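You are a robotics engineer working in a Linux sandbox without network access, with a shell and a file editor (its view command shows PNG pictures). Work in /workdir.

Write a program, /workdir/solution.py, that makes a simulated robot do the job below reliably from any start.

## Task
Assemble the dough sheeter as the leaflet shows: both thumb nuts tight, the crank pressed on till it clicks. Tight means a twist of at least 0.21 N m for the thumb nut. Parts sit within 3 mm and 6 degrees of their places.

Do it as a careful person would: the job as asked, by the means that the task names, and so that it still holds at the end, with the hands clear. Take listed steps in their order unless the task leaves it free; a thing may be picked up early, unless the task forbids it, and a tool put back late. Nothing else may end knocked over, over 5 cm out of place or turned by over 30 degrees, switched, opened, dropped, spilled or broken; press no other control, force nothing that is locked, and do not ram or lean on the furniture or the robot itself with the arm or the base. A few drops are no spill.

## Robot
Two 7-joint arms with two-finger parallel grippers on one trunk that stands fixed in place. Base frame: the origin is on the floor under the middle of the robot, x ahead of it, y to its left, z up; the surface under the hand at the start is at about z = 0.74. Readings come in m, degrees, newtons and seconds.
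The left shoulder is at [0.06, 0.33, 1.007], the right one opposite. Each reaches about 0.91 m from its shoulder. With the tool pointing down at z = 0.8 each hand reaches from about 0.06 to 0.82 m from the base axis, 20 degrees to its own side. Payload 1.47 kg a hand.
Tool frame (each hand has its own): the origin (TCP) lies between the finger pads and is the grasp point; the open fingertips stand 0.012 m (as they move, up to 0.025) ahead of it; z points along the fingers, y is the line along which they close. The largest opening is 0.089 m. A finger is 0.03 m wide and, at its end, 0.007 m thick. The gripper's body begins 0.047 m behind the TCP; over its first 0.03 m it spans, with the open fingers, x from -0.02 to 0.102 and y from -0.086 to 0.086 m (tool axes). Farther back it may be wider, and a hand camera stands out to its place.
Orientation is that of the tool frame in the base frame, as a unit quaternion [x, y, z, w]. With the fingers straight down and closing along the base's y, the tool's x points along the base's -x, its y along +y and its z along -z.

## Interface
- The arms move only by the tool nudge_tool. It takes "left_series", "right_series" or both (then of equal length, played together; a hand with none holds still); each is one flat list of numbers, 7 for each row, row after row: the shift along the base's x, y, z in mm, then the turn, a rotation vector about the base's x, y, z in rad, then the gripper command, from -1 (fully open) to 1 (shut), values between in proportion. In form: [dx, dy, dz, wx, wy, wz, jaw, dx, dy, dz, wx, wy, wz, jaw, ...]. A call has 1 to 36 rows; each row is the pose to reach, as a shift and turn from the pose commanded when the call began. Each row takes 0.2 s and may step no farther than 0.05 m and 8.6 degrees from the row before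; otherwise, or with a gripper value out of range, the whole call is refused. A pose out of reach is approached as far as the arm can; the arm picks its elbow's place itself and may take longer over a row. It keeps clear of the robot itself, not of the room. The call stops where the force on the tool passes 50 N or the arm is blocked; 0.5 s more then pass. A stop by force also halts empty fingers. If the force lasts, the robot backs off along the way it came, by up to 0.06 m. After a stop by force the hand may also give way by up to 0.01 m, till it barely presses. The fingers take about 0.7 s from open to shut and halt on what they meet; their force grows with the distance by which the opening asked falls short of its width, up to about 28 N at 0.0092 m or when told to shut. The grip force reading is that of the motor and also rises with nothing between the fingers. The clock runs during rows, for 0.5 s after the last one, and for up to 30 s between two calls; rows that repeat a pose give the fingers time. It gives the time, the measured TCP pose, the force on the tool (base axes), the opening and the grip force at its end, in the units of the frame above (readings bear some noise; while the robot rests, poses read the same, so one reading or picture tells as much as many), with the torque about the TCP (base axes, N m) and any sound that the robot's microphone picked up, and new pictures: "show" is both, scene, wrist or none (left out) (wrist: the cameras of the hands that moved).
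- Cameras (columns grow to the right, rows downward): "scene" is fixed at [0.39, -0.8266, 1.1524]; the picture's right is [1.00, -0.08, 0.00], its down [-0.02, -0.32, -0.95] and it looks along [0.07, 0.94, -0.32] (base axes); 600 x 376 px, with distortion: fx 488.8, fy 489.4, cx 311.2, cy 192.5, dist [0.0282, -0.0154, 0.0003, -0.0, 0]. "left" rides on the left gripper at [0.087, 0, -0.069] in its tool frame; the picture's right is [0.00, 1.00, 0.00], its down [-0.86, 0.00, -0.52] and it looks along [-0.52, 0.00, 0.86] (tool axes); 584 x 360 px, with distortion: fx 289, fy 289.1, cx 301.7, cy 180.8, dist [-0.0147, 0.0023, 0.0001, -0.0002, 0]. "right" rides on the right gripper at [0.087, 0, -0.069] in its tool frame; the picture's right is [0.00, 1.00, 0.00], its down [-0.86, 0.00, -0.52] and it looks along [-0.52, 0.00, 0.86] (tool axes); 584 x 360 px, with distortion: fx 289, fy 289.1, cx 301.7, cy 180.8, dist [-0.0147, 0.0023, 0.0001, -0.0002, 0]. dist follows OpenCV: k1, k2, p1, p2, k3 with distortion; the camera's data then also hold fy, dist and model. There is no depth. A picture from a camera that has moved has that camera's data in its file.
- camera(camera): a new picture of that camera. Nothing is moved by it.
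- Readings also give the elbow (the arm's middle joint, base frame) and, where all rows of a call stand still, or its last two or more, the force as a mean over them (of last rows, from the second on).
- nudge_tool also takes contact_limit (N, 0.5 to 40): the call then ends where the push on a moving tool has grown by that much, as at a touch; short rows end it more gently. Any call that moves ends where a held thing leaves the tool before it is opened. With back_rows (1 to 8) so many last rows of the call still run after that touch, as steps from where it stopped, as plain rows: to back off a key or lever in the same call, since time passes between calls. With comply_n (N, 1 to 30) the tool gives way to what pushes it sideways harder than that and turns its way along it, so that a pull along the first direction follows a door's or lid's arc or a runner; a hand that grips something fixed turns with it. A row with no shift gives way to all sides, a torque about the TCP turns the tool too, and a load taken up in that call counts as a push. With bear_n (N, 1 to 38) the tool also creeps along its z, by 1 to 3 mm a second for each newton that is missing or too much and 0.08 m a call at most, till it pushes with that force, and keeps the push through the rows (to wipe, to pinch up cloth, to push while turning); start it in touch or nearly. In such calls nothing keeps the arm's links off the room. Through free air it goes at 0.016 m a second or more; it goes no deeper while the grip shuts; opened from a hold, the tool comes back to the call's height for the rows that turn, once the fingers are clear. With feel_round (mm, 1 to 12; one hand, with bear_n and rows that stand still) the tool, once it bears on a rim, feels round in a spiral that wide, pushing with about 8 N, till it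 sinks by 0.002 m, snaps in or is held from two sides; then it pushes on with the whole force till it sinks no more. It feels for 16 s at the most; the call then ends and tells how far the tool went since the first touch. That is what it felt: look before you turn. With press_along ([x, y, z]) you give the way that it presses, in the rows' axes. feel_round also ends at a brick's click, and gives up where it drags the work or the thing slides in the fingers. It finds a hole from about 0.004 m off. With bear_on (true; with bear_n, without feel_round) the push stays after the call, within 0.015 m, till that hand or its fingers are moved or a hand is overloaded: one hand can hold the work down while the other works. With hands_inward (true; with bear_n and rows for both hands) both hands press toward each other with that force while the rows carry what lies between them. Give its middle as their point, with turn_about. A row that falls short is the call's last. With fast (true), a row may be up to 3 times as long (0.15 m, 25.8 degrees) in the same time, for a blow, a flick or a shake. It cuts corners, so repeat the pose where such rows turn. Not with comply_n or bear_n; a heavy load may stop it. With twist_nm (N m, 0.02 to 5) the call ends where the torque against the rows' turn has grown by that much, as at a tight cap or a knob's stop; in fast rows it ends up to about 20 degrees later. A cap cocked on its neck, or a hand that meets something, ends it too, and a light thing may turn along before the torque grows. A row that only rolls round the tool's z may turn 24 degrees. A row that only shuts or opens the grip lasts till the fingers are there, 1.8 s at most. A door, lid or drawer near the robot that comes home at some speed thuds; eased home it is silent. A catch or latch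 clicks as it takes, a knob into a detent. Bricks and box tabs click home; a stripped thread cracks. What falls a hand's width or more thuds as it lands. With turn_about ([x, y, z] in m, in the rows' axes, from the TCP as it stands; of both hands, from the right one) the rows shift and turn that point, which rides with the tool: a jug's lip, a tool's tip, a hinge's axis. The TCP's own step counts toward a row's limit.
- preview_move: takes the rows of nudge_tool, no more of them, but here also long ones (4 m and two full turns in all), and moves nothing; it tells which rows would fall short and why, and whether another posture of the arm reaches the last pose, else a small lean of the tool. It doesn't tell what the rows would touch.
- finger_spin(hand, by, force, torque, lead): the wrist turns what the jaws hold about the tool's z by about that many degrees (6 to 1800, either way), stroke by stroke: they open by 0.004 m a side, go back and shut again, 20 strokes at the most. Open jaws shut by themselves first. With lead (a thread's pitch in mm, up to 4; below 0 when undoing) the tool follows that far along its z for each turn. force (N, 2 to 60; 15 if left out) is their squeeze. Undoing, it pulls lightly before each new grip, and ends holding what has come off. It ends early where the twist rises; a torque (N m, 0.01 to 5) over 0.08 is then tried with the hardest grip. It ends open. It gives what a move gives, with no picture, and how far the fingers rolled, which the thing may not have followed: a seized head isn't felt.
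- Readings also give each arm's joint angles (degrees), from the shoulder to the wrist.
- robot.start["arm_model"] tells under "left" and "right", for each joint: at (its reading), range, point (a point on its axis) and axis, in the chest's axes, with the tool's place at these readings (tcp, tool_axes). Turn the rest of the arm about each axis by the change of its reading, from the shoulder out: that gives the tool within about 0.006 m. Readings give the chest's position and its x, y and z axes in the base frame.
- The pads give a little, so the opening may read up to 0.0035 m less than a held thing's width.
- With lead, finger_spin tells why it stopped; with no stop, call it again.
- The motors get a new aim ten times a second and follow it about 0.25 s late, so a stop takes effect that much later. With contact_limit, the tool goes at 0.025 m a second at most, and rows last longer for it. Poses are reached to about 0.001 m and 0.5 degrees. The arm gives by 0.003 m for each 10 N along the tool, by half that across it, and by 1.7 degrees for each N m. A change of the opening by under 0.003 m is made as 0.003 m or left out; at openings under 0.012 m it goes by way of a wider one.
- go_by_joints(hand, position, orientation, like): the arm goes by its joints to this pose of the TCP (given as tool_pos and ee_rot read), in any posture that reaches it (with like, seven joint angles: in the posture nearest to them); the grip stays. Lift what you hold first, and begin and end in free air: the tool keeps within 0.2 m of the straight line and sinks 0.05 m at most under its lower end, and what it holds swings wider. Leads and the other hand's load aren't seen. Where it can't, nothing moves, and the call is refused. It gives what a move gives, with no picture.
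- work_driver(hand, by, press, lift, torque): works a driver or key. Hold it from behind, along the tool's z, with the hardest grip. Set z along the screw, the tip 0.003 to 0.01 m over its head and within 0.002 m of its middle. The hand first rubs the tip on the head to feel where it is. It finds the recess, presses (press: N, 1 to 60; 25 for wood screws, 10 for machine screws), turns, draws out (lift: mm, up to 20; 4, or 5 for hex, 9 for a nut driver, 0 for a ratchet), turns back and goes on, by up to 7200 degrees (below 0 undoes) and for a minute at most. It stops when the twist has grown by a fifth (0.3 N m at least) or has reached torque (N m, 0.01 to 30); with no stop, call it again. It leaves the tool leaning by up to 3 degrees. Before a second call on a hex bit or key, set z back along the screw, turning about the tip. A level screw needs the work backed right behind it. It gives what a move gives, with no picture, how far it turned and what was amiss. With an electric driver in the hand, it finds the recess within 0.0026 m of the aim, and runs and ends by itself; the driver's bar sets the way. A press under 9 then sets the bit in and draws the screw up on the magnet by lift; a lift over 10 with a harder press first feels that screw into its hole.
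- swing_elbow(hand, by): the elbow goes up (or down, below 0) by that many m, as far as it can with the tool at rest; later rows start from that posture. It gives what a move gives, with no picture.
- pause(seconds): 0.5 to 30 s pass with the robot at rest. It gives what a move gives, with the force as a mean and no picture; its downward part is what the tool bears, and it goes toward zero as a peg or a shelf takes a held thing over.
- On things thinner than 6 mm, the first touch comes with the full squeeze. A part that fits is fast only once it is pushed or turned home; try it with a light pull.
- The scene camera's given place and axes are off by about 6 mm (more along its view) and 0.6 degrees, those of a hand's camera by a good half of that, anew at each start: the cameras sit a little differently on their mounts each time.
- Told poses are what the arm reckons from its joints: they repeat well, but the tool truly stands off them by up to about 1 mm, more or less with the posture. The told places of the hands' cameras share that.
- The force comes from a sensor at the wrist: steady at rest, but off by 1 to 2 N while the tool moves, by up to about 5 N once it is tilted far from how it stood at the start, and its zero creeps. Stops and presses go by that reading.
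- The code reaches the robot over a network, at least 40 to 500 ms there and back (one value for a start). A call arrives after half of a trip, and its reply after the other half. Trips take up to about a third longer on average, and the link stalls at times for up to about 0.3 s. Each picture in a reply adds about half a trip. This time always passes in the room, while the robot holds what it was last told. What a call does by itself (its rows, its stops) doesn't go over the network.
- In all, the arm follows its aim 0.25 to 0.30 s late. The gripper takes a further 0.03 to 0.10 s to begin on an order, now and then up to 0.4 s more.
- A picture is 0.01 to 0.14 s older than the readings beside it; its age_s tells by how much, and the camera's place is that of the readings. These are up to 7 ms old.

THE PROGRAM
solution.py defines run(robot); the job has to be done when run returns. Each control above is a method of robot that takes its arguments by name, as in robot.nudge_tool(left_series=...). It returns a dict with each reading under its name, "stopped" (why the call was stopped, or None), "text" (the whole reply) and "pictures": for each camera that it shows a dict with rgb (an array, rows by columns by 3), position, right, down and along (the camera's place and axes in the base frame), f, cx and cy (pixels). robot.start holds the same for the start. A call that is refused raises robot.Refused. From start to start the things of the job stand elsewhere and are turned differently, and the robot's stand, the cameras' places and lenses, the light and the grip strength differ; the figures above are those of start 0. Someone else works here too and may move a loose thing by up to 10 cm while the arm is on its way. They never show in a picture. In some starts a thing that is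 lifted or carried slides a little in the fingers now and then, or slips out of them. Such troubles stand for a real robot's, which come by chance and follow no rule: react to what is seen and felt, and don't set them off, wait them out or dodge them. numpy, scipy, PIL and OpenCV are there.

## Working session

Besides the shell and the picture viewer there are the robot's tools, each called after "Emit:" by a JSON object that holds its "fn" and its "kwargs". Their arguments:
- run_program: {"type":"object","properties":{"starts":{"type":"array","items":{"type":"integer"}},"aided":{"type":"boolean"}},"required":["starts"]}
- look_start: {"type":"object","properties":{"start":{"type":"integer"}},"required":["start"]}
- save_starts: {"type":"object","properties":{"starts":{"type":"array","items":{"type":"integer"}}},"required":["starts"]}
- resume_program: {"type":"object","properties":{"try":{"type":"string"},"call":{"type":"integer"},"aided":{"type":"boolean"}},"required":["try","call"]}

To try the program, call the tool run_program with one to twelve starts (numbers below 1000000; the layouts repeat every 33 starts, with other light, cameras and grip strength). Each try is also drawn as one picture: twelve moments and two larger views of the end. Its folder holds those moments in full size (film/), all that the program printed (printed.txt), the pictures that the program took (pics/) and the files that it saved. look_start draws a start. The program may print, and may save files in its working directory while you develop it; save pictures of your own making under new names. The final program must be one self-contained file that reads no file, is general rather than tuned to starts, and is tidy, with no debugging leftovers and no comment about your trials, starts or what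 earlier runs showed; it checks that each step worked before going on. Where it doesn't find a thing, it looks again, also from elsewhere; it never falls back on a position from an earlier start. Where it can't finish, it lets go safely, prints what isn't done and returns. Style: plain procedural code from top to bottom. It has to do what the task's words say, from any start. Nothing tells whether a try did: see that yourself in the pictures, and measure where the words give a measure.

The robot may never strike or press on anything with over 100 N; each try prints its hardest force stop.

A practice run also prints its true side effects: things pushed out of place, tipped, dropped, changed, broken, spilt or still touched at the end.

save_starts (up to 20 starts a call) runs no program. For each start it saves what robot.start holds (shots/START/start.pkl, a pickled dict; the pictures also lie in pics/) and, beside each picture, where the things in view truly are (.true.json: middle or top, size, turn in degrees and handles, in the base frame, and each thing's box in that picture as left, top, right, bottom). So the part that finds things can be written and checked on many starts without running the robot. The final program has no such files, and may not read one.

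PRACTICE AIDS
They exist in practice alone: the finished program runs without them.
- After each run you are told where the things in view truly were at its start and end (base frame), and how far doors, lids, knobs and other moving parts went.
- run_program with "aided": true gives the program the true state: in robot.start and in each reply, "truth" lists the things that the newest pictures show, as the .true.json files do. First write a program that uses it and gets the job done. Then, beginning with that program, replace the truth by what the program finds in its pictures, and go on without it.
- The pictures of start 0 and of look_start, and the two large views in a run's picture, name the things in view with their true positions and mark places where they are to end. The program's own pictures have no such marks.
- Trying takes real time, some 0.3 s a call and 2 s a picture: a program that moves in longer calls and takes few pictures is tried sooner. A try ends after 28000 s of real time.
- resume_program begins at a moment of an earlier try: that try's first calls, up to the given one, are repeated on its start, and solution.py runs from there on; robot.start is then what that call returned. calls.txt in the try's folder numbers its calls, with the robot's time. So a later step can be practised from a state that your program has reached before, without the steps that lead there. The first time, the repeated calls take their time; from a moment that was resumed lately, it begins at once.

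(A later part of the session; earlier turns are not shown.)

View /workdir/tmp/g.png

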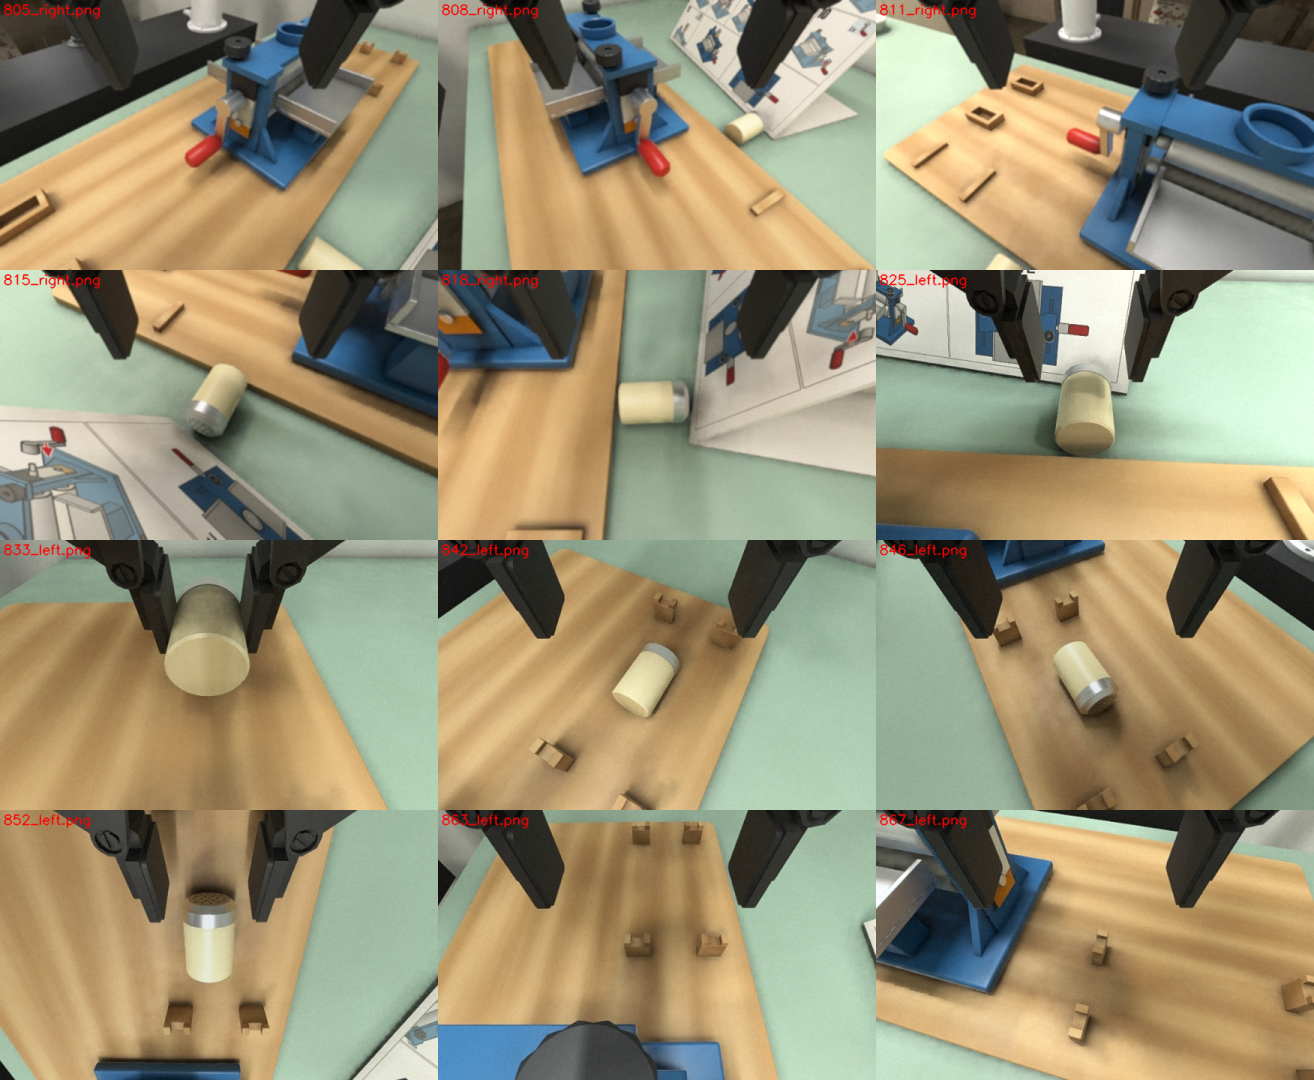

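```bash
cd /workdir; python3 - <<'EOF'
import cv2,numpy as np
ims=[cv2.resize(cv2.imread(f'runs/041_start1006/film/{n}.png')[110:260,260:480],None,fx=2,fy=2,interpolation=cv2.INTER_CUBIC) for n in ('00_0s','01_50s','02_104s')]
cv2.imwrite('tmp/g.png',np.hstack(ims))
EOF
cat dev/job.py
```

```text
from find import *

# ----------------------------------------------------------------------------------------------------------------
# Picking up and putting in
# ----------------------------------------------------------------------------------------------------------------

# Sideways steps with which a part feels for its opening.
FEELERS = [radius * rot(Z, angle) @ X for radius, first, count in ((0.9, 0, 6), (1.9, 22, 8))
           for angle in np.arange(first, 360, 360 / count)]


def holds(hand):
    """Whether the hand still has its part; if not, the part is taken to lie below it till it has been seen."""
    arm = arms[hand]
    if arm["held"] and arm["opening"] < 0.4 * arm["width"]:
        T = arm["tool"] @ arm["in hand"]
        arm["held"].update(state="loose", pose=settled(arm["held"]["name"], T[None], np.array([True]))[0], share=0)
        arm["held"], arm["asked"] = None, 30
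    return arm["held"] is not None


def back_off(hand, distance=28):
    move(hand, arms[hand]["aim"] @ pose(-distance * Z), step=10)


def let_go(hand, sidestep=0 * X):
    arm = arms[hand]
    arm["held"].update(state="loose", pose=arm["tool"] @ arm["in hand"], share=0)
    arm["held"] = None
    set_jaws(hand, max(13, arm["width"] + GAP - 1))
    move(hand, shifted(arm["aim"], sidestep))
    back_off(hand)


def lift_off(hand):
    """Lifts a part just gripped, and tells whether it came free. Near the table's edge it is brought inward first."""
    arm = arms[hand]
    to_go = TABLE_FRONT + 130 - apply(inverse(world["frame"]), centre_of(arm["held"]))[0]
    if move(hand, shifted(arm["aim"], (30 if to_go < 15 else 14) * Z), step=10, contact_limit=20)["stopped"]:
        return False
    if to_go >= 15:
        path = np.array(line(arm["aim"], shifted(arm["aim"], to_go * world["frame"][:3, 0]), 5))
        lifts = np.maximum.accumulate(np.maximum(0, 6 - headroom(relief(bodies())[6], path, hand_points(hand))))
        count = np.logical_and.accumulate((lifts < 45) & (reach(hand, path)[1] > 5)).sum()
        if count:
            path[:count, 2, 3] += eased(lifts[:count], 10)
            rise = line(arm["aim"], shifted(arm["aim"], Z * (path[0] - arm["aim"])[2, 3]), 10)
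            play(hand, rise + list(path[:count]), contact_limit=5)
    return True


def pick_up(hand, thing, T, grip):
    """Takes a part that lies at pose T by a grip, and tells whether it is in the hand."""
    arm = arms[hand]
    take_turn(hand)
    arm["asked"], arm["width"] = grip["width"] + GAP + 3 * (grip["width"] < 8), grip["width"]
    thing.setdefault("failed", []).append(T @ grip["pose"])
    if not travel(hand, T @ grip["pose"] @ pose(-45 * Z), rest=2):
        thing["failed"] += thing["failed"][-1:] * 2
        return False
    seen, share = refind(thing["name"], T, [scene(look(hand), bodies(thing), 0.7)], (5, 5, 1, 1, 1, 8),
                         (1.2, 1.2, 0.5, 0.5, 0.5, 2))
    if share < 0.22 or apart(T, seen)[0] > 4:
        return False
    tool = seen @ grip["pose"]
    move(hand, tool @ pose(-32 * Z))
    move(hand, tool, step=5, rest=1, contact_limit=5)
    short = apply(inverse(tool), arm["tool"][:3, 3])
    if np.linalg.norm(short) < 3:
        set_jaws(hand, 0)
        if -min(4, 0.6 * arm["width"]) < arm["opening"] - arm["width"] < 2.5:
            arm["held"], arm["in hand"] = thing, pose(-short * (1, 0, 1)) @ inverse(grip["pose"])
            thing.update(state="held", pose=seen, failed=thing["failed"][:-1])
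            if not lift_off(hand) and holds(hand):
                let_go(hand)
                thing["failed"].append(tool)
            return holds(hand)
        set_jaws(hand, max(arm["opening"], arm["width"]) + GAP + 3)
    back_off(hand)
    return False


def grip_in_use(hand):
    return {"pose": inverse(arms[hand]["in hand"])[None], "width": np.array([arms[hand]["width"]])}


def lower_onto(hand, spot):
    """Lowers the held part to a pose on the board, and tells whether it stands there."""
    arm = arms[hand]
    tool = spot @ inverse(arm["in hand"])
    if not (travel(hand, shifted(tool, 30 * Z), rest=2) and holds(hand)):
        return False
    see_in_hand(look(hand))
    better = spot @ inverse(arm["in hand"])
    tool = better if better[2, 2] < -0.42 and reach(hand, better)[1][0] > 3 else tool
    move(hand, shifted(tool, 22 * Z))
    move(hand, shifted(tool, -4 * Z), step=4, contact_limit=3.5)
    return arm["tool"][2, 3] < tool[2, 3] + 9


def other_spot(hand, tried):
    """An open place where the held part can be set down as it is held, and as upright as can be."""
    name, maps = arms[hand]["held"]["name"], relief(bodies())
    poses = np.array([pose(spot, rot(Z, yaw)) @ resting(name, down) for down in RESTS[name]
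                      for spot, _ in free_spots(name, maps) for yaw in range(0, 360, 30)] + [tried[0]])
    costs = options(grip_in_use(hand), poses, maps, 65, 8, [hand])[0][HANDS.index(hand), :, 0]
    costs += 3 * lean_of(name, poses) + 0.5 * np.linalg.norm(poses[:, 2, :3] - tried[0][2, :3], axis=1)
    for spot in tried:
        costs += 10 * (np.linalg.norm(poses[:, :2, 3] - spot[:2, 3], axis=1) < 100)
    return poses[costs.argmin()] if np.isfinite(costs.min()) else tried[0]


def set_down(hand, spot):
    """Puts the held part down at a pose on the board or else in another open place. Tells whether it didn't slip."""
    arm, tried = arms[hand], [spot]
    while not lower_onto(hand, tried[-1]) and holds(hand):
        if len(tried) > 3:
            move(hand, shifted(arm["aim"], Z * (TABLE - arm["aim"][2, 3])), step=5, contact_limit=3.5)
            break
        tried.append(other_spot(hand, tried))
    if not holds(hand):
        return False
    arm["held"]["failed"] = []
    let_go(hand)
    return True


def choose_goal(hand, seat):
    """Of the poses that a seat allows the held part: the best (frame's axes), and how far above it the hand stops."""
    name, held = arms[hand]["held"]["name"], grip_in_use(hand)
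    costs, tools = mount_options(name, seat, held, relief(bodies()), [hand], 3)
    k = costs[HANDS.index(hand), :, 0].argmin()
    if not np.isfinite(costs[HANDS.index(hand), k, 0]):
        return None, 0
    goal = seat_poses(name, seat)[k]
    return inverse(world["frame"]) @ goal, (tools[k, 0, 2, 3] - (goal @ held["pose"][0])[2, 3]) * (name in SLIDES)


def line_up(hand, seat):
    """Brings the held part before its seat by sight. Returns the tool's pose for the seat and the lift, or None."""
    arm, name = arms[hand], arms[hand]["held"]["name"]
    way, lead, chosen_for, looks = way_in(name), LEADS[name][0], None, 0
    for _ in range(6):
        if chosen_for is None or np.any(np.array(apart(chosen_for, arm["in hand"])) > (3, 6)):
            (goal, lift), chosen_for, looks = choose_goal(hand, seat), arm["in hand"], 0
            if goal is None:
                return None
            tool = world["frame"] @ goal @ inverse(arm["in hand"])
            arrived = travel(hand, shifted(tool, way * (lead + 25)), rest=2)
        else:
            arrived = not move(hand, shifted(tool, way * lead), step=6, rest=2, contact_limit=4)["stopped"]
            if not arrived:
                move(hand, shifted(arm["aim"], way * 8), rest=2)
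        if not holds(hand) or not see_in_hand(view := look(hand)):
            return None
        before, tool, looks = tool, frame_in(view) @ goal @ inverse(arm["in hand"]), looks + 1
        if looks > 1 and arrived and np.all(np.array(apart(before, tool)) < (3, 3)):
            return tool, lift
    return None


def put_in(hand, seat):
    """Takes the held part into its seat, feeling for the opening if it is blocked. Tells whether it went in."""
    arm, name = arms[hand], arms[hand]["held"]["name"]
    way, (lead, guided) = way_in(name), LEADS[name]
    for feelers in ([], FEELERS[:6], FEELERS):
        lined_up = line_up(hand, seat)
        if not lined_up:
            return False
        tool, lift = lined_up
        start, end, enough = lead - 2, (lift if lift > 3 else -2), max(guided, lift + 3)
        for step in [0 * X] + feelers:
            aside = shifted(tool, swing(Z, way) @ step)
            move(hand, shifted(aside, way * start), rest=1)
            move(hand, shifted(aside, way * end), step=3, contact_limit=4)
            left = way @ (arm["tool"] - tool)[:3, 3]
            if holds(hand) and left > enough and lift <= 3 and not step.any():
                bear(hand, -way, 2, bear_n=6, feel_round=4)
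                off = (arm["tool"] - tool)[:3, 3]
                if enough < way @ off < left - 4:
                    tool = shifted(tool, off - way * (way @ off))
                    move(hand, shifted(tool, way * end), step=3, contact_limit=4)
                left = way @ (arm["tool"] - tool)[:3, 3]
            if not holds(hand):
                return False
            if left < enough:
                return True
            start = left + 3
            move(hand, shifted(arm["aim"], way * 3))
        move(hand, shifted(arm["aim"], way * (lead - start)), step=10)
    return False


# ----------------------------------------------------------------------------------------------------------------
# The nuts and the crank
# ----------------------------------------------------------------------------------------------------------------

NUT_TWIST = 0.3


def upright_over(tip, opening, turns, hands):
    """The best hand and pose for fingers that point down, with their tips at a point (frame's axes)."""
    tools = np.array([world["frame"] @ pose(tip + Z * fingertip(opening), rot(Z, turn) @ DOWN) for turn in turns])
    best = []
    for hand in hands:
        joints, ease = reach(hand, tools)
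        merit = np.minimum(ease, 40) - abs(joints[:, 6]) / 8 + 8 * (hand == world["turn"])
        best.append((merit.max(), hand, tools[merit.argmax()]))
    return max(best, key=lambda option: option[0])[1:]


def tighten(nut, seat):
    """Spins a nut that stands on its stud down till it is tight, and sees that it is down."""
    seen, home = inverse(world["frame"]) @ nut["pose"], pose((*seat[:2, 3], NUT_DOWN))
    for _ in range(4):
        height, tight = np.clip(seen[2, 3], NUT_DOWN, NUT_ON_STUD), False
        hand, tool = upright_over(np.r_[home[:2, 3], height - 4], 27, range(0, 360, 15), HANDS)
        arm, in_frame = arms[hand], inverse(world["frame"]) @ tool
        take_turn(hand)
        arm["asked"] = 38
        if not travel(hand, shifted(tool, 35 * Z), rest=2):
            continue
        tool = frame_in(look(hand)) @ in_frame
        move(hand, shifted(tool, 25 * Z))
        move(hand, tool, step=5, rest=1, contact_limit=5)
        lowest = tool[2, 3] - (height - NUT_DOWN) - 2
        for _ in range(6 if apart(tool, arm["tool"])[0] < 3 else 0):
            reply = note(world["robot"].finger_spin(hand=hand, by=1800, force=15, torque=NUT_TWIST, lead=1.0))
            arm["aim"], tight = arm["tool"], "rose to the torque" in reply["text"]
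            if reply["stopped"] or tight or arm["tool"][2, 3] < lowest:
                break
        set_jaws(hand, 40)
        back_off(hand)
        seen = see_in_seat(hand, nut, home)
        if not sits("thumb nut", seen, home):
            return False
        if tight and seen[2, 3] < NUT_DOWN + 2.2:
            return True
    return False


def brace():
    """Holds the left hand's shut fingers against the bridge's far end, so that the board can't slide away."""
    arm, way = arms["left"], -world["frame"][:3, 1]
    arm["asked"] = 0
    _, tool = upright_over(np.array((0, 100 + PAD_HALF + 6, 116)), 0, (90, 270), ["left"])
    if travel("left", tool) and move("left", shifted(tool, 14 * way), step=2, contact_limit=5)["stopped"]:
        bear("left", way, 8, bear_n=10, bear_on=True)


def press_crank():
    """With the right hand at the crank and the left bracing the frame, presses harder and harder till it clicks."""
    arm, way = arms["right"], world["frame"][:3, 1]
    for force in (22, 28, 34, 40):
        if world["clicked"]:
            break
        start = arm["aim"]
        move("right", shifted(start, way * 1.6 * force), step=1.5, contact_limit=force)
        move("right", shifted(start, way * (way @ (arm["tool"] - start)[:3, 3] - 1)))
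    return world["clicked"]


def end_brace():
    move("left", shifted(arms["left"]["aim"], world["frame"][:3, 1] * 22), step=5)
    park("left")


def push_crank_home():
    """Presses on the hub of a crank that hangs loose on its pin, with the right hand's shut fingers."""
    park("right")
    brace()
    arms["right"]["asked"] = 0
    _, tool = upright_over(np.array((0, -141 - PAD_HALF, 92)), 0, (90, 270), ["right"])
    if travel("right", tool):
        if move("right", shifted(tool, world["frame"][:3, 1] * 22), step=2, contact_limit=4)["stopped"]:
            press_crank()
        move("right", tool)
    end_brace()


# ----------------------------------------------------------------------------------------------------------------
# The job
# ----------------------------------------------------------------------------------------------------------------

STEPS = [("bottom bearing", (0, -POST_Y, 49)), ("bottom bearing", (0, POST_Y, 49)), ("white roller", (0, 0, 58)),
         ("middle bearing", (0, -POST_Y, 78)), ("middle bearing", (0, POST_Y, 78)), ("steel roller", (0, 0, 98)),
         ("top bearing", (0, -POST_Y, 110.7)), ("top bearing", (0, POST_Y, 110.7)),
         ("feed plate", (SOCKET_X, 0, SOCKET_TOP)), ("feed plate", (-SOCKET_X, 0, SOCKET_TOP)),
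         ("top bridge", (0, 0, 123.3)),
         ("thumb nut", (STUD_X, POST_Y, NUT_ON_STUD)), ("thumb nut", (-STUD_X, -POST_Y, NUT_ON_STUD)),
         ("crank handle", (0, -104.5, 98)), ("flour duster", (0, 0, 160))]


def drag_clear(thing):
    """Sets shut fingertips on a thing that can't be gripped where it lies, and drags it toward open room."""
    chosen = plan_drag(thing)
    if not chosen:
        return
    hand, tool, way = chosen
    arm = arms[hand]
    take_turn(hand)
    arm["asked"] = 0
    if travel(hand, shifted(tool, 25 * Z)):
        move(hand, shifted(tool, -10 * Z), step=3, contact_limit=3)
        start = shifted(arm["aim"], -3 * Z)
        play(hand, [start] + line(start, shifted(start, way), 4), contact_limit=14)
        thing.update(pose=shifted(thing["pose"], (arm["tool"] - start)[:3, 3] * (1, 1, 0)), share=0)
        move(hand, shifted(arm["aim"], 25 * Z))


def move_aside(thing):
    """Takes a loose thing to an open place on the board."""
    for _ in range(4):
        if not inspect(thing):
            return
        chosen = plan(thing, None)
        if not chosen:
            drag_clear(thing)
        elif pick_up(hand := chosen["hand"], thing, chosen["pose"], chosen["grip"]) and set_down(hand, chosen["spot"]):
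            return


def make_room(thing):
    """Helps a thing for which there is no grip: by moving a neighbour, if that would do, or else the thing itself."""
    thing.setdefault("failed", []).extend([thing["pose"]] * 2)
    gaps = [(np.linalg.norm(centre_of(other) - centre_of(thing)), other) for other in loose() if other is not thing]
    gap, nearest = min(gaps, key=lambda pair: pair[0], default=(np.inf, None))
    if gap < 160 and np.isfinite(pick_options(thing["name"], thing["pose"], relief(bodies(*loose())))[0].min()):
        move_aside(nearest)
    else:
        drag_clear(thing)


def clear_the_way():
    for thing in loose():
        corners = apply(inverse(world["frame"]) @ thing["pose"], SHAPES[thing["name"]]["corners"])
        if in_the_way(corners, 0).any():
            move_aside(thing)


def release(hand):
    """Lets the held part go in its seat. The crank is pressed home first, and drawn off again if it doesn't click."""
    arm, name = arms[hand], arms[hand]["held"]["name"]
    if name != "crank handle":
        let_go(hand)
        return
    brace()
    stays = press_crank() or move(hand, shifted(arm["aim"], way_in(name) * 30), step=2, contact_limit=10)["stopped"]
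    if holds(hand) and stays:
        let_go(hand, way_in(name) * SIDESTEP)
    end_brace()


def make_fast(thing, seat):
    """Sees that a part sits in its seat, and makes it fast there if it has to be."""
    name, hand = thing["name"], world["turn"]
    seen = see_in_seat(hand, thing, seat)
    if name == "crank handle" and not world["clicked"]:
        if seen is not None and np.hypot(*(seen - seat)[[0, 2], 3]) < 4:
            push_crank_home()
        seen = see_in_seat(hand, thing, seat) if world["clicked"] else None
    if not sits(name, seen, seat) or (name == "thumb nut" and not tighten(thing, seat)):
        return False
    thing.update(state="mounted", seat=pose((*seat[:2, 3], NUT_DOWN)) if name == "thumb nut" else seat)
    return True


def at_seat(thing, seat):
    """Whether a loose thing was last known to be about where its seat is."""
    off = centre_of(thing) - apply(world["frame"] @ seat, middle_of(thing["name"]))
    near = np.linalg.norm(off[:2]) < (60 if thing["name"] == "crank handle" else 25)
    return near and (thing["share"] == 0 or off[2] > -8)


def put_back(hand, grip):
    """Sets a part that would not go in down again, upright if it can be, so that it is taken by another grip."""
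    thing = arms[hand]["held"]
    if set_down(hand, other_spot(hand, [thing["pose"]]) if lean_of(thing["name"], thing["pose"]) else thing["pose"]):
        thing["failed"] = [thing["pose"] @ grip["pose"]]


def install(name, seat):
    """Gets one part of a kind into a seat, by as many moves as that takes."""
    for _ in range(20):
        if world["bumped"]:
            follow_frame()
        if name in missing() and not hunt(name):
            return False
        place = apply(world["frame"] @ seat, middle_of(name))
        thing = min(loose(name), key=lambda thing: (thing["share"] > 0, len(thing.get("failed", ())) // 2,
                                                    np.linalg.norm(centre_of(thing) - place)))
        if at_seat(thing, seat) and make_fast(thing, seat):
            return True
        if not inspect(thing) or (name == "crank handle" and world["clicked"] and at_seat(thing, seat)):
            continue
        chosen, world["clicked"] = plan(thing, seat), False
        if not chosen:
            make_room(thing)
        elif pick_up(hand := chosen["hand"], thing, chosen["pose"], chosen["grip"]):
            if chosen["spot"] is not None:
                set_down(hand, chosen["spot"])
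            elif put_in(hand, seat):
                release(hand)
            if holds(hand):
                put_back(hand, chosen["grip"])
    return False


def run(robot):
    set_up_arms(robot)
    done = 0
    try:
        if survey():
            for name, place in STEPS:
                if name in ("feed plate", "crank handle"):
                    clear_the_way()
                if not install(name, pose(place)):
                    break
                done += 1
    except robot.Refused as refusal:
        print("A move was refused:", refusal)
    if done < len(STEPS):
        print("Not done:", ", ".join(name for name, _ in STEPS[done:]))
    for hand in HANDS:
        try:
            if holds(hand):
                set_down(hand, arms[hand]["held"]["pose"])
            park(hand)
        except robot.Refused as refusal:
            print("The", hand, "hand could not draw back:", refusal)
```

View /workdir/tmp/g.png

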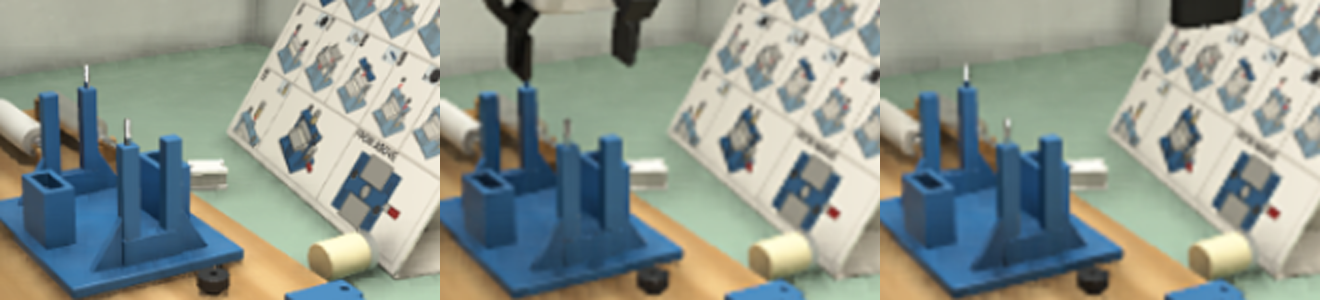

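```bash
cd /workdir; cat dev/room.py
```

```text
from fit import *

# ----------------------------------------------------------------------------------------------------------------
# The room: what stands where, how high it is, and the way over it
# ----------------------------------------------------------------------------------------------------------------

TABLE, MAP_CORNER, MAP_SIZE = 740.0, np.array([-100, -850]), np.array([1400, 1700])
WALL_Y, ELBOW_BULK, LEAN = 620.0, 145.0, 22.0
things = []


def board_level():
    return world["frame"][2, 3] if "frame" in world else TABLE + BOARD_THICK


def pose_of(thing):
    return world["frame"] @ thing["seat"] if thing["state"] == "mounted" else thing["pose"]


def centre_of(thing):
    return apply(pose_of(thing), middle_of(thing["name"]))


def bodies(*left_out):
    """Shapes and poses of all that is known to stand in the room."""
    known = [(SHAPES["column"], pose((*arm["points"][0, :2], TABLE))) for arm in arms.values()]
    known += [(SHAPES[name], world[key]) for name, key in (("board", "frame"), ("frame", "frame"),
                                                          ("leaflet", "leaflet")) if key in world]
    return known + [(SHAPES[thing["name"]], pose_of(thing)) for thing in things
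                    if thing["state"] != "held" and not any(thing is other for other in left_out)]


def relief(known):
    """Maps of the heights in the room, one cell for each mm, with all things made wider by so many mm."""
    heights = np.full(MAP_SIZE, board_level() - BOARD_THICK, np.float32)
    for shape, T in known:
        for piece, planes in zip(shape["pieces"], np.split(shape["planes"], shape["starts"][1:])):
            corners = apply(T, piece)[:, :2] - MAP_CORNER
            low, high = (np.clip(v, 0, MAP_SIZE).astype(int) for v in (corners.min(axis=0), corners.max(axis=0) + 2))
            x, y = (np.arange(low[k], high[k]) + MAP_CORNER[k] - T[k, 3] for k in (0, 1))
            normals = planes[:, :3] @ T[:3, :3].T
            upward = np.where(abs(normals[:, 2]) < 1e-5, 1e-5, normals[:, 2])
            z = T[2, 3] - (planes[:, 3] + x[:, None, None] * normals[:, 0] + y[:, None] * normals[:, 1]) / upward
            top, bottom = z[..., upward > 0].min(axis=2), z[..., upward < 0].max(axis=2)
            cells = heights[low[0]:high[0], low[1]:high[1]]
            cells[:] = np.where(bottom <= top, np.maximum(cells, top), cells)
    maps = {0: heights}
    for width, before in ((1, 0), (3, 1), (6, 3)):
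        maps[width] = cv2.dilate(maps[before], cv2.getStructuringElement(cv2.MORPH_ELLIPSE,
                                                                        (2 * (width - before) + 1,) * 2))
    maps[18] = cv2.dilate(maps[6], np.ones((23, 23)))
    return maps


def height_at(heights, points):
    i, j = (np.clip(points[..., k] - (MAP_CORNER[k] - 0.5), 0, MAP_SIZE[k] - 1).astype(np.int32) for k in (0, 1))
    return heights.ravel()[i * MAP_SIZE[1] + j]


def headroom(heights, poses, points):
    """For each pose: the least height of the points, which ride with it, over the map."""
    poses, least = np.asarray(poses, np.float32).reshape(-1, 4, 4), [np.zeros(0)]
    for first in range(0, len(poses), 100):
        placed = apply_each(poses[first:first + 100], points.astype(np.float32))
        least.append((placed[..., 2] - height_at(heights, placed)).min(axis=1))
    return np.concatenate(least)


@functools.cache
def hand_cloud(openings):
    """Points on the hand as its fingers go between two openings: a few corners, the fingers, and the body."""
    corners = np.vstack([*finger_pieces(openings[0])[0::4], *finger_pieces(openings[1])[3::4], *BODY_PIECES[:3]])
    return corners, np.vstack([finger_points(opening) for opening in openings]), BODY_POINTS


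def lifts_needed(maps, tools, openings, most):
    """How far the hand must be raised from each pose to clear the room by a small, a fair and a wide margin."""
    corners, fingers, body = hand_cloud(tuple(round(opening) for opening in openings))
    lifts, free = np.full((len(tools), 3), np.inf), np.flatnonzero(headroom(maps[1], tools, corners) > 1.2 - most)
    for k, (finger_gap, body_gap) in enumerate(((1, 3), (3, 6), (6, 18))):
        need = np.maximum(1.2 - headroom(maps[finger_gap], tools[free], fingers),
                          min(body_gap, 8) - headroom(maps[body_gap], tools[free], body))
        free, need = free[need <= most], need[need <= most]
        lifts[free, k] = np.maximum(need, 0)
    return lifts


def parking(hand):
    """Where a hand waits while the other one works."""
    return pose((330, min(480 * SIDES[hand], world["wall"] - 190), 1090), rot(Z, 180) @ DOWN)


def reach(hand, tools):
    """Joint angles and ease for tool poses; no ease where the arm comes near the wall, the frame or the other arm."""
    tools = np.asarray(tools).reshape(-1, 4, 4)
    outline, (joints, ease) = apply_each(tools, HAND_OUTLINE), postures(hand, tools)
    _, _, axes, points = forward(arms[hand], joints)
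    to_elbow = axes[:, 4] * ((points[:, 3] - points[:, 4]) * axes[:, 4]).sum(axis=1, keepdims=True)
    forearm = points[:, 4, None] + np.linspace(0, 1, 5)[:, None] * to_elbow[:, None]
    other, frame = HANDS[hand == "left"], world["frame"][:3, 3]
    column, parked = arms[other]["points"][0], apply(parking(other), 27 * X)
    clear = (outline[..., 1].max(axis=1) < world["wall"] - 30) & ((outline[..., 1] * SIDES[hand]).min(axis=1) > -330)
    clear &= np.maximum(forearm[:, 0, 1] + 125, points[:, 3, 1] + ELBOW_BULK + 15) < world["wall"]
    clear &= np.linalg.norm(np.maximum(abs(forearm - frame) - (60, 100, 150), 0), axis=2).min(axis=1) > 95
    for near, centre, least in ((outline, column, 92), (forearm, column, 170), (outline, parked, 110)):
        ease = np.minimum(ease, 0.6 * (np.linalg.norm((near - centre)[..., :2], axis=2).min(axis=1) - least))
    return joints, np.where(clear, ease, -90)


def safe_heights():
    """The map for moves in free air: loose things may have been put anywhere, and after a bump the frame too."""
    return np.maximum(relief(bodies())[18], board_level() + (185 if world["bumped"] else 55))


def hand_points(hand):
    """Points on the hand with what it holds, or else on its fingers all along their way to the opening asked."""
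    arm = arms[hand]
    openings = [arm["opening"]] if arm["held"] else np.linspace(arm["opening"], arm["asked"], 3)
    points = [BODY_POINTS, WRIST_POINTS, *(finger_points(opening) for opening in {round(mm) for mm in openings})]
    if arm["held"]:
        points.append(apply(arm["in hand"], SHAPES[arm["held"]["name"]]["edges"][:, 0]))
    return np.vstack(points)


def eased(values, slope):
    """The least values that are no lower than these and change by no more than the slope from one to the next."""
    index = np.arange(len(values))
    return (values - slope * abs(index[:, None] - index)).max(axis=1)


def way_over(hand, path):
    """A path from the hand's pose, raised over all that is in the way: the poses that lead up, across and down."""
    start, across, to = path[0], np.array(path), path[-1]
    too_far = apply_each(across, HAND_OUTLINE)[..., 1].max(axis=1) - (world["wall"] - 30)
    from_ends = np.minimum(np.arange(len(path)), np.arange(len(path))[::-1])
    across[:, 1, 3] -= eased(too_far, 12).clip(0, 20 * from_ends)
    z = across[:, 2, 3] + np.maximum(0, 12 - headroom(safe_heights(), across, hand_points(hand)))
    z = np.max([z, np.r_[z[1:], z[-1]], np.r_[z[0], z[:-1]]], axis=0)
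    z = np.minimum(np.maximum.accumulate(z), np.maximum.accumulate(z[::-1])[::-1])
    across[:, 2, 3] = eased(z, 30)
    rise = line(start, across[0]) * bool(across[0, 2, 3] > start[2, 3] + 1)
    fall = line(across[-1], to) * bool(across[-1, 2, 3] > to[2, 3] + 1)
    return rise, list(across), fall


def falls_short(hand, path):
    path = [path[k] for k in np.unique(np.linspace(0, len(path) - 1, 30).astype(int))]
    swept = np.cumsum([apart(a, b)[1] for a, b in zip([arms[hand]["aim"]] + path, path)])
    rows = rows_for(hand, path[:np.count_nonzero(swept < 170)])
    return "fall short" in world["robot"].preview_move(**{hand + "_series": rows})["text"]


def by_joints(hand, to, lean=LEAN):
    """Takes the hand to a pose in the elbow-up posture; near the wall, with the upper arm rolled by the lean."""
    arm, like = arms[hand], postures(hand, to)[0][0]
    if world["wall"] - arm["points"][0, 1] < 330:
        like[[0, 2]] += (-lean, lean)
    try:
        note(world["robot"].go_by_joints(hand=hand, position=list(to[:3, 3] / 1000), like=list(like),
                                         orientation=list(Rotation.from_matrix(to[:3, :3]).as_quat())))
        arm["aim"] = arm["tool"]
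    except world["robot"].Refused:
        raise_elbow(hand)


def straighten(hand):
    """Brings the arm back to its elbow-up posture, with the hand upright and high above where it is."""
    arm = arms[hand]
    outward = arm["tool"][:2, 3] - arm["points"][0, :2]
    place = arm["points"][0, :2] + unit(outward) * np.clip(np.linalg.norm(outward), 300, 480)
    place[1] = min(place[1], world["wall"] - 280)
    glide(hand, line(arm["aim"], shifted(arm["aim"], Z * max(0, 1080 - arm["aim"][2, 3]))))
    glide(hand, sum(way_over(hand, [arm["aim"]] + line(arm["aim"], pose((*place, 1080), arm["aim"][:3, :3]))), []))
    by_joints(hand, pose((*place, 1100), rot(Z, np.degrees(np.arctan2(outward[1], outward[0])) + 180) @ DOWN))


def raise_elbow(hand):
    """Swings the elbow back over the line from shoulder to wrist, where it has drifted to one side."""
    arm = arms[hand]
    outward = arm["tool"][:3, 3] - 245 * arm["tool"][:3, 2] - arm["points"][0]
    if abs(unit(np.cross(outward, Z)) @ (arm["elbow"] - arm["points"][0])) > 70:
        try:
            note(world["robot"].swing_elbow(hand=hand, by=0.15))
        except world["robot"].Refused:
            pass


def elbow_room(hand):
    return world["wall"] - arms[hand]["elbow"][1] - ELBOW_BULK


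def shun_wall(hand):
    """Leans the elbow away from the wall, and tells whether it has room. If not, the hand draws up and away, too."""
    here, lean = arms[hand]["aim"], -LEAN * np.sign(arms[hand]["joints"][1])
    move(hand, shifted(here, 50 * Z))
    by_joints(hand, arms[hand]["aim"], lean)
    if elbow_room(hand) > -5:
        move(hand, here)
        if elbow_room(hand) > -10:
            return True
    for shift in ((0, 0, 60), (0, -50, 80)):
        move(hand, shifted(here, shift), step=10, contact_limit=5)
    return False


def glide(hand, path):
    """Plays a path through free air in stretches so short that the elbow can't drift against the wall."""
    reply = {"stopped": None}
    while path and not reply["stopped"]:
        if elbow_room(hand) < 25 and not shun_wall(hand):
            return {"stopped": "the elbow is at the wall"}
        count = max(2, int(elbow_room(hand) / (13 + abs(arms[hand]["joints"][2]) / 4)))
        reply, path = play(hand, path[:count]), path[count:]
    return reply


def travel(hand, to, rest=1):
    """Takes the hand, and what it holds, through free air to a pose. Tells whether it got there."""
    arm = arms[hand]
    raise_elbow(hand)
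    for attempt in range(2):
        rise, across, fall = way_over(hand, route(hand, arm["aim"], to))
        joints, ease = postures(hand, arm["aim"])
        off = abs(joints[0] - arm["joints"])
        contorted = (ease[0] > 0 and off[[1, 3, 5]].max() > 45) or off[2] > 65
        if attempt == 0 and (contorted or falls_short(hand, rise + across + fall)):
            straighten(hand)
            continue
        reply = glide(hand, rise + across + [across[-1]] * (1 if fall else rest))
        if fall and not reply["stopped"] and apart(arm["aim"], arm["tool"])[0] < 8:
            reply = play(hand, fall + [to] * rest, contact_limit=8)
        distance, angle = apart(to, arm["tool"])
        arm["aim"] = twisted(arm["aim"], twist_between(arm["aim"], arm["tool"]) * (1 if distance > 3 else 0.25))
        if reply["stopped"] not in (None, OUT_OF_REACH):
            world["bumped"] |= "left the tool" not in reply["stopped"]
            return False
        if distance < 3 and angle < 1.5:
            return True
        if distance < 8 and angle < 4:
            return not move(hand, to, rest=1)["stopped"]
    return False


def park(hand):
    return apart(parking(hand), arms[hand]["tool"])[0] < 20 or travel(hand, parking(hand), rest=0)


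def take_turn(hand):
    """Gets the other hand out of this one's way."""
    park(HANDS[hand == "left"])
    world["turn"] = hand


def core_of(thing):
    """Some points inside a thing, by which to tell whether it is in sight."""
    corners = SHAPES[thing["name"]]["corners"]
    return apply(pose_of(thing), 0.6 * corners[::1 + len(corners) // 24] + 0.4 * middle_of(thing["name"]))


def look_at(hand, target, distance, pitch, earlier=(), thing=None):
    """A picture of a point, from where the hand gets to easily and at an angle to the earlier views; or None."""
    arm = arms[hand]
    choices = np.array([(turn, pitch + tip, distance + extra) for turn in range(0, 360, 15)
                        for tip in (-30, -15, 0, 15) for extra in (0, 40, 90)])
    tools = np.array([looking_at(target, *choice) for choice in choices])
    joints, ease = reach(hand, tools)
    eyes = (tools @ CAMERA)[:, :3, 3]
    cost = (abs(joints[:, 6] - arm["joints"][6]) / 150 + abs(choices[:, 1] - pitch) / 20
            + (choices[:, 2] - distance) / 40 + np.maximum(0, 30 - ease) / 15)
    for view in earlier:
        angle = np.degrees(np.arccos(np.clip(unit(eyes - target) @ unit(view["eye"][:3, 3] - target), -1, 1)))
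        cost += np.maximum(0, 48 - angle) / 6
    usable = np.flatnonzero(ease > 10)
    points = np.vstack([finger_points(89), BODY_POINTS, WRIST_POINTS])
    usable = usable[headroom(safe_heights(), tools[usable], points) > 12]
    if thing:
        core, known = core_of(thing), bodies(thing)
        cost[usable] += [8 * hidden(eyes[k], core, known).mean() for k in usable]
    arm["asked"] = arm["asked"] if arm["held"] else OPEN
    for k in usable[np.argsort(cost[usable])][:3]:
        if travel(hand, tools[k], rest=2):
            return look(hand)
    return None
```

```bash
cd /workdir; cat dev/arm.py; cat dev/dbg.py | head -120
```

```text
from parts import *

# ----------------------------------------------------------------------------------------------------------------
# The arms: readings, kinematics and moves
# ----------------------------------------------------------------------------------------------------------------

HANDS, SIDES = ("left", "right"), {"left": 1, "right": -1}
OUT_OF_REACH = "out of reach"
arms = {}
world = {"clicked": False, "bumped": False, "wall": 550.0, "misses": []}


def note(reply):
    for hand, arm in arms.items():
        arm["tool"] = pose(1000 * np.array(reply[hand + "_tool_pos"]),
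                           Rotation.from_quat(reply[hand + "_ee_rot"]).as_matrix())
        arm["opening"] = 1000 * reply[hand + "_grip_width"]
        arm["force"] = np.array(reply[hand + "_force"])
        arm["elbow"] = 1000 * np.array(reply[hand + "_elbow"])
        arm["joints"] = np.array(reply[hand + "_joint angles"])
    world["clicked"] |= any("heard:" in words and "snap" in words for words in reply.get("text", "").splitlines())
    return reply


def set_up_arms(robot):
    world["robot"] = robot
    chest = pose(1000 * np.array(robot.start["chest position"]), np.array(robot.start["chest axes"]).T)
    for hand in HANDS:
        model = robot.start["arm_model"][hand]
        tool_axes = Rotation.from_matrix(np.array(model["tool_axes"]).T).as_matrix()
        arms[hand] = {"at": np.array(model["at"]), "range": np.array(model["range"]),
                      "points": apply(chest, 1000 * np.array(model["point"])),
                      "axes": unit(model["axis"]) @ chest[:3, :3].T,
                      "tool at": chest @ pose(1000 * np.array(model["tcp"]), tool_axes),
                      "mount": np.eye(4), "held": None}
    note(robot.start)
    for arm in arms.values():
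        arm["aim"], arm["asked"] = arm["tool"], arm["opening"]


def forward(arm, joints):
    """Tool turns and places, and the joints' axes and points, for rows of joint angles."""
    turn, place = np.tile(np.eye(3), (len(joints), 1, 1)), np.zeros((len(joints), 3))
    axes, points = [], []
    for angle, axis, point in zip(np.radians(joints - arm["at"]).T, arm["axes"], arm["points"]):
        axes.append(turn @ axis)
        points.append(turn @ point + place)
        cross = np.cross(np.eye(3), axis)
        turn = turn @ (np.eye(3) + np.sin(angle)[:, None, None] * cross
                       + (1 - np.cos(angle))[:, None, None] * (cross @ cross))
        place = points[-1] - turn @ point
    return (turn @ arm["tool at"][:3, :3], turn @ arm["tool at"][:3, 3] + place,
            np.stack(axes, axis=1), np.stack(points, axis=1))


def postures(hand, tools):
    """Elbow-up joint angles for tool poses, and their ease: about the degrees left to the nearest limit."""
    arm, tools = arms[hand], np.asarray(tools).reshape(-1, 4, 4)
    wrist = tools[:, :3, 3] - 245 * tools[:, :3, 2] - arm["points"][0]
    joints = np.tile([0.0, 0, 0, 100, 0, 75, 0], (len(tools), 1))
    joints[:, 0] = np.degrees(np.arctan2(wrist[:, 1], wrist[:, 0])) * arm["axes"][0, 2]
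    turn, _, axes, _ = forward(arm, joints)
    joints[:, 6] = np.degrees(np.arctan2((np.cross(turn[:, :, 1], tools[:, :3, 1]) * axes[:, 6]).sum(axis=1),
                                         (turn[:, :, 1] * tools[:, :3, 1]).sum(axis=1)))
    for _ in range(22):
        turn, place, axes, points = forward(arm, joints)
        miss = np.c_[(tools[:, :3, 3] - place) / 300, rotvec(tools[:, :3, :3] @ turn.transpose(0, 2, 1))]
        jacobian = np.concatenate([np.cross(axes, place[:, None] - points) / 300, axes], axis=2)
        jacobian[:, 2] = 0
        step = jacobian @ np.linalg.solve(jacobian.transpose(0, 2, 1) @ jacobian + 0.002 * np.eye(6), miss[..., None])
        joints += np.degrees(step[..., 0] / np.maximum(1, abs(step).max(axis=1) / 0.4))
    joints[:, 6] = (joints[:, 6] + 180) % 360 - 180
    low, high = arm["range"].T.copy()
    low[3], high[3], low[4], high[4], low[5], high[5] = 28, 176, -100, 100, 2, 165
    ease = np.minimum(joints - low, high - joints).min(axis=1)
    return joints, np.where(np.linalg.norm(miss, axis=1) < 0.005, ease, -90)


def line(start, end, step=35.0, turn_step=8.0):
    """Poses in even steps from start (left out) to end."""
    distance, angle = apart(start, end)
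    count = int(max(1, np.ceil(distance / step), np.ceil(angle / turn_step)))
    return [twisted(start, twist_between(start, end) * k / count) for k in range(1, count + 1)]


def rows_for(hand, path):
    arm = arms[hand]
    jaw = float(np.clip(1 - 2 * arm["asked"] / OPEN, -1, 1))
    return [float(value) for T in path for value in (*twist_between(arm["aim"], T), jaw)]


def play(hand, path, **options):
    """Sends the hand along a list of poses; returns the last reply, which tells of any stop."""
    arm, first = arms[hand], 0
    path = [T for start, end in zip([arm["aim"]] + path, path) for T in line(start, end, 48, 8.4)]
    while first < len(path):
        part, start = path[first:first + 36], arm["aim"]
        swept = np.cumsum([apart(a, b)[1] for a, b in zip([start] + part, part)])
        part = part[:np.count_nonzero(swept < 170)]
        reply = note(world["robot"].nudge_tool(**{hand + "_series": rows_for(hand, part)}, **options))
        arm["aim"], first = part[-1], first + len(part)
        if OUT_OF_REACH in reply["text"] and not reply["stopped"]:
            reply = reply | {"stopped": OUT_OF_REACH}
        if "on the row's line" in reply["text"]:
            way = unit(part[-1][:3, 3] - start[:3, 3])
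            arm["aim"] = shifted(part[-1], way * (way @ (arm["tool"][:3, 3] - part[-1][:3, 3])))
        elif reply["stopped"]:
            arm["aim"] = arm["tool"]
        if reply["stopped"]:
            break
    return reply


def move(hand, to, step=35.0, rest=0, **options):
    return play(hand, line(arms[hand]["aim"], to, step) + [to] * rest, **options)


def set_jaws(hand, opening):
    arms[hand]["asked"] = opening
    return play(hand, [arms[hand]["aim"]] * 2)


def bear(hand, way, rows, **options):
    """Pushes in a direction with a set force, for so many rows."""
    arm = arms[hand]
    note(world["robot"].nudge_tool(**{hand + "_series": rows_for(hand, [arm["aim"]] * rows)}, **options,
                                   press_along=[float(value) for value in way]))
    arm["aim"] = arm["tool"]


def heading(hand, T, last_joint):
    """The direction in which the camera stands off the TCP, in degrees, counting whole turns as the wrist does."""
    arm = arms[hand]
    outward = T[:3, 3] - 245 * T[:3, 2] - arm["points"][0]
    side = swing(T[:3, 2], -Z) @ T[:3, 0]
    rough = np.degrees(np.arctan2(outward[1], outward[0])) - last_joint * arm["axes"][6] @ arm["tool at"][:3, 2]
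    return rough + (np.degrees(np.arctan2(side[1], side[0])) - rough + 180) % 360 - 180


def route(hand, start, end, step=30.0):
    """Poses from start to end along which the wrist rolls the way round that its last joint allows."""
    lean, end_lean = (rotvec(swing(-Z, T[:3, 2])) for T in (start, end))
    level = swing(start[:3, 2], -Z) @ start[:3, :3]
    roll = heading(hand, end, postures(hand, end)[0][0, 6]) - heading(hand, start, arms[hand]["joints"][6])
    shift, turn = end[:3, 3] - start[:3, 3], abs(roll) + np.degrees(np.linalg.norm(end_lean - lean))
    count = int(max(1, np.ceil(np.linalg.norm(shift) / step), np.ceil(turn / 8)))
    return [pose(start[:3, 3] + share * shift,
                 Rotation.from_rotvec(lean + share * (end_lean - lean)).as_matrix() @ rot(Z, share * roll) @ level)
            for share in np.linspace(0, 1, count + 1)]


def look(hand):
    arm = arms[hand]
    view = make_view(world["robot"].camera(camera=hand)["pictures"][hand])
    told = arm["tool"] @ CAMERA
    view.update(hand=hand, told=told, eye=told @ arm["mount"], tool=arm["tool"], opening=arm["opening"])
    view["covered"] = finger_mask(view)
    return view


def finger_mask(view):
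    mask = np.zeros(view["image"].shape[:2], np.uint8)
    for piece in finger_pieces(view["opening"]):
        pixels = np.clip(project(view, apply(view["tool"], piece))[0], -3000, 3000)
        cv2.fillConvexPoly(mask, cv2.convexHull(pixels.round().astype(np.int32)), 1)
    return cv2.dilate(mask, np.ones((7, 7))) > 0
import pickle, time, traceback
RECORDS=[]; POSTURES=[]; T0=time.time(); NOW=[0,0]; DEPTH=[0]; LAST=['']; TRUTH=[]
np.set_printoptions(suppress=True,linewidth=200)
def fmt(x):
    if isinstance(x,np.ndarray):
        if x.shape==(4,4):
            T=inverse(world['frame'])@x if 'frame' in world and x[2,3]>500 else x
            return f"<{' '.join(f'{v:.1f}' for v in T[:3,3])}|{' '.join(f'{v:.0f}' for v in np.degrees(rotvec(T[:3,:3])))}>"
        return '['+' '.join(f'{v:.1f}' for v in x.ravel()[:8])+']'
    if isinstance(x,(float,np.floating)): return f'{x:.2f}'
    if isinstance(x,dict):
        if 'image' in x: return f"view{x.get('call')}"
        if 'grip' in x: return f"({x['hand']} c{x['cost']:.1f} {fmt(x['grip'])} tool{fmt(x['pose']@x['grip']['pose'])} spot={fmt(x['spot'])})"
        if 'width' in x: return f"grip(w{x['width']:.0f} c{x['cost']:.1f} tip{fmt(apply(x['pose'],Z*fingertip(x['width'])))} z{fmt(x['pose'][:3,2])})"
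        if 'name' in x: return f"{x['name']}{fmt(x['pose'])}s{x.get('share',0):.2f}"
        return '{}'
    if isinstance(x,(list,tuple)): return '('+', '.join(fmt(v) for v in x)+')'
    return str(x)
def log(*a):
    with open('log.txt','a') as f: print(f'{NOW[1]:4d} {NOW[0]:4.0f}'+' '*DEPTH[0],*[fmt(x) for x in a],file=f)
def tw(A,B): t=twist_between(A,B); return np.r_[t[:3],np.degrees(t[3:])]
def brief(r):
    return ' | '.join(l[:170].replace('the force on the tool changed by as much as was asked','TOUCH') for l in r['text'].split('\n')[1:] if not l.startswith(('left','right','chest','head pan'))).replace('; the commanded pose now lies on the row\'s line, as far along as the tool got','').replace('; the commanded pose is now the measured one','')
LIMIT=[3000,1e9]
class Abort(Exception): pass
class Logged:
    def __init__(s,robot): s.r=robot; s.start=robot.start; s.Refused=robot.Refused
    def __getattr__(s,k):
        f=getattr(s.r,k)
        def g(**a):
            NOW[1]+=1
            if NOW[0]>LIMIT[0] or NOW[0]>LIMIT[1]: raise Abort()
            try: r=f(**a)
            except s.Refused as e: log('REFUSED',k,str(e)[:200]); raise
            NOW[0]=r.get('t',NOW[0]); LAST[0]=r['text']
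            if r.get('truth'): TRUTH[:]=r['truth']
            if 'left_elbow' in r:
                POSTURES.append((NOW[1],k,*[np.array(r[h+q]) for h in HANDS for q in ('_joint angles','_elbow')]))
                if 'frame' in world and world["wall"]-1000*r['left_elbow'][1]<ELBOW_BULK+8: log('ELBOW',world["wall"]-1000*r['left_elbow'][1])
            if r.get('stopped') or 'out of reach' in r['text'] or 'leant' in r['text'] or 'heard' in r['text'] or k=='finger_spin' or 'bear_n' in a:
                hs=[h for h in HANDS if h+'_series' in a or a.get('hand')==h or a.get('contact_limit',0)>21]
                b=brief(r); b='TOUCH' if b.endswith('TOUCH') and 'heard' not in b else b
                log('>>',k if k!='nudge_tool' else '',b,*[x for h in hs for x in (h,'at',1000*np.array(r[h+'_tool_pos'])-world.get('frame',np.eye(4))[:3,3],'F',np.array(r[h+'_force']),'w',1000*r[h+'_grip_width'])])
            return r
        return g
def meta(v): return {k:v[k] for k in ('K','eye','tool','opening','hand','call')}
def truth_gap(name,T):
    c=apply(T,middle_of(name)); ts=[t for t in TRUTH if t['name']==name]
    if not ts or name=='frame': return ''
    t=min(ts,key=lambda t:np.linalg.norm(1000*np.array(t['centre'])-c))
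    return f"err{fmt(c-1000*np.array(t['centre']))}t{t['tilt']}"
def trace(name,pre=False,when=None):
    f=globals()[name]
    def g(*a,**k):
        if pre: log(name+':',*a); DEPTH[0]+=1
        try: r=f(*a,**k)
        finally: DEPTH[0]-=pre
        if pre: log('='+name,r)
        elif when is None or when(r): log(name,*a,'->',r)
        return r
    globals()[name]=g
def instrument():
    G=globals(); old={k:G[k] for k in ('look','refind','search','set_jaws','run')}
    def look(h): v=old['look'](h); v['call']=NOW[1]; return v
    def refind(name,T,scenes,*a):
        r=old['refind'](name,T,scenes,*a); log('refind',name,[s['call'] for s in scenes],tw(T,r[0]),r[1],truth_gap(name,r[0]))
        RECORDS.append(dict(kind='refind',truth=list(TRUTH),name=name,start=T,pose=r[0],share=r[1],args=a,views=[meta(s) for s in scenes],known=[(b[0]['name'],b[1]) for b in scenes[0]['known']],frame=world.get('frame'))); return r
    def search(name,seed,scenes,thorough=False):
        r=old['search'](name,seed,scenes,thorough)
        if thorough: log('search',r,r['flat'],truth_gap(name,r['pose']))
        if scenes: RECORDS.append(dict(kind='search',truth=list(TRUTH),name=name,seed=seed,pose=r['pose'],share=r['share'],thorough=thorough,views=[meta(s) for s in scenes],known=[(b[0]['name'],b[1]) for b in scenes[0]['known']],frame=world.get('frame')))
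        return r
    def set_jaws(h,w): r=old['set_jaws'](h,w); log('jaws',h,w,'->',arms[h]['opening'],'F',arms[h]['force']); return r
    def run(robot):
        try: old['run'](Logged(robot))
        except Abort: log('ABORT'); print('aborted')
        except BaseException: log(traceback.format_exc()); raise
        finally:
            log('END real',time.time()-T0,'cpu',time.process_time(),'MB',__import__('resource').getrusage(0).ru_maxrss//1024)
            pickle.dump(dict(records=RECORDS,postures=POSTURES,things=things,world={k:v for k,v in world.items() if k!='robot'},model=robot.start['arm_model']),open('records.pkl','wb'))
    G.update(look=look,refind=refind,search=search,set_jaws=set_jaws,run=run)
    for n in 'survey follow_frame install inspect hunt pick_up set_down put_in release make_fast bear brace tighten move_aside push_crank_home press_crank put_back make_room drag_clear lift_off'.split(): trace(n,True)
    for n in 'plan line_up choose_goal see_in_seat straighten lose by_joints other_spot plan_drag'.split(): trace(n)
    eb=G['end_brace']
    def end_brace(): log('end_brace',arms['left']['tool'],arms['left']['aim'],arms['left']['force']); eb(); log('parked',arms['left']['tool'],arms['left']['aim'])
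    G['end_brace']=end_brace
    fs=G['falls_short']
    def falls_short(h,p):
        r=fs(h,p)
        if r: log('falls_short',h,arms[h]['joints'],p[-1],LAST[0][:260].replace('\n',' | '))
        return r
    G['falls_short']=falls_short
    trace('travel',when=lambda r:not r); trace('look_at',when=lambda r:r is None)
    fi=G['install']
    def install(n,s): LIMIT[1]=NOW[0]+(750 if n=='thumb nut' else 650); r=fi(n,s); LIMIT[1]=1e9; return r
    G['install']=install
    f=G['find']
    def find(views,names,*a):
        r=f(views,names,*a)
        if names: log('find',names if len(names)<5 else len(names),'->',r if len(r)<5 else len(r))
        return r
    G['find']=find
instrument()
```

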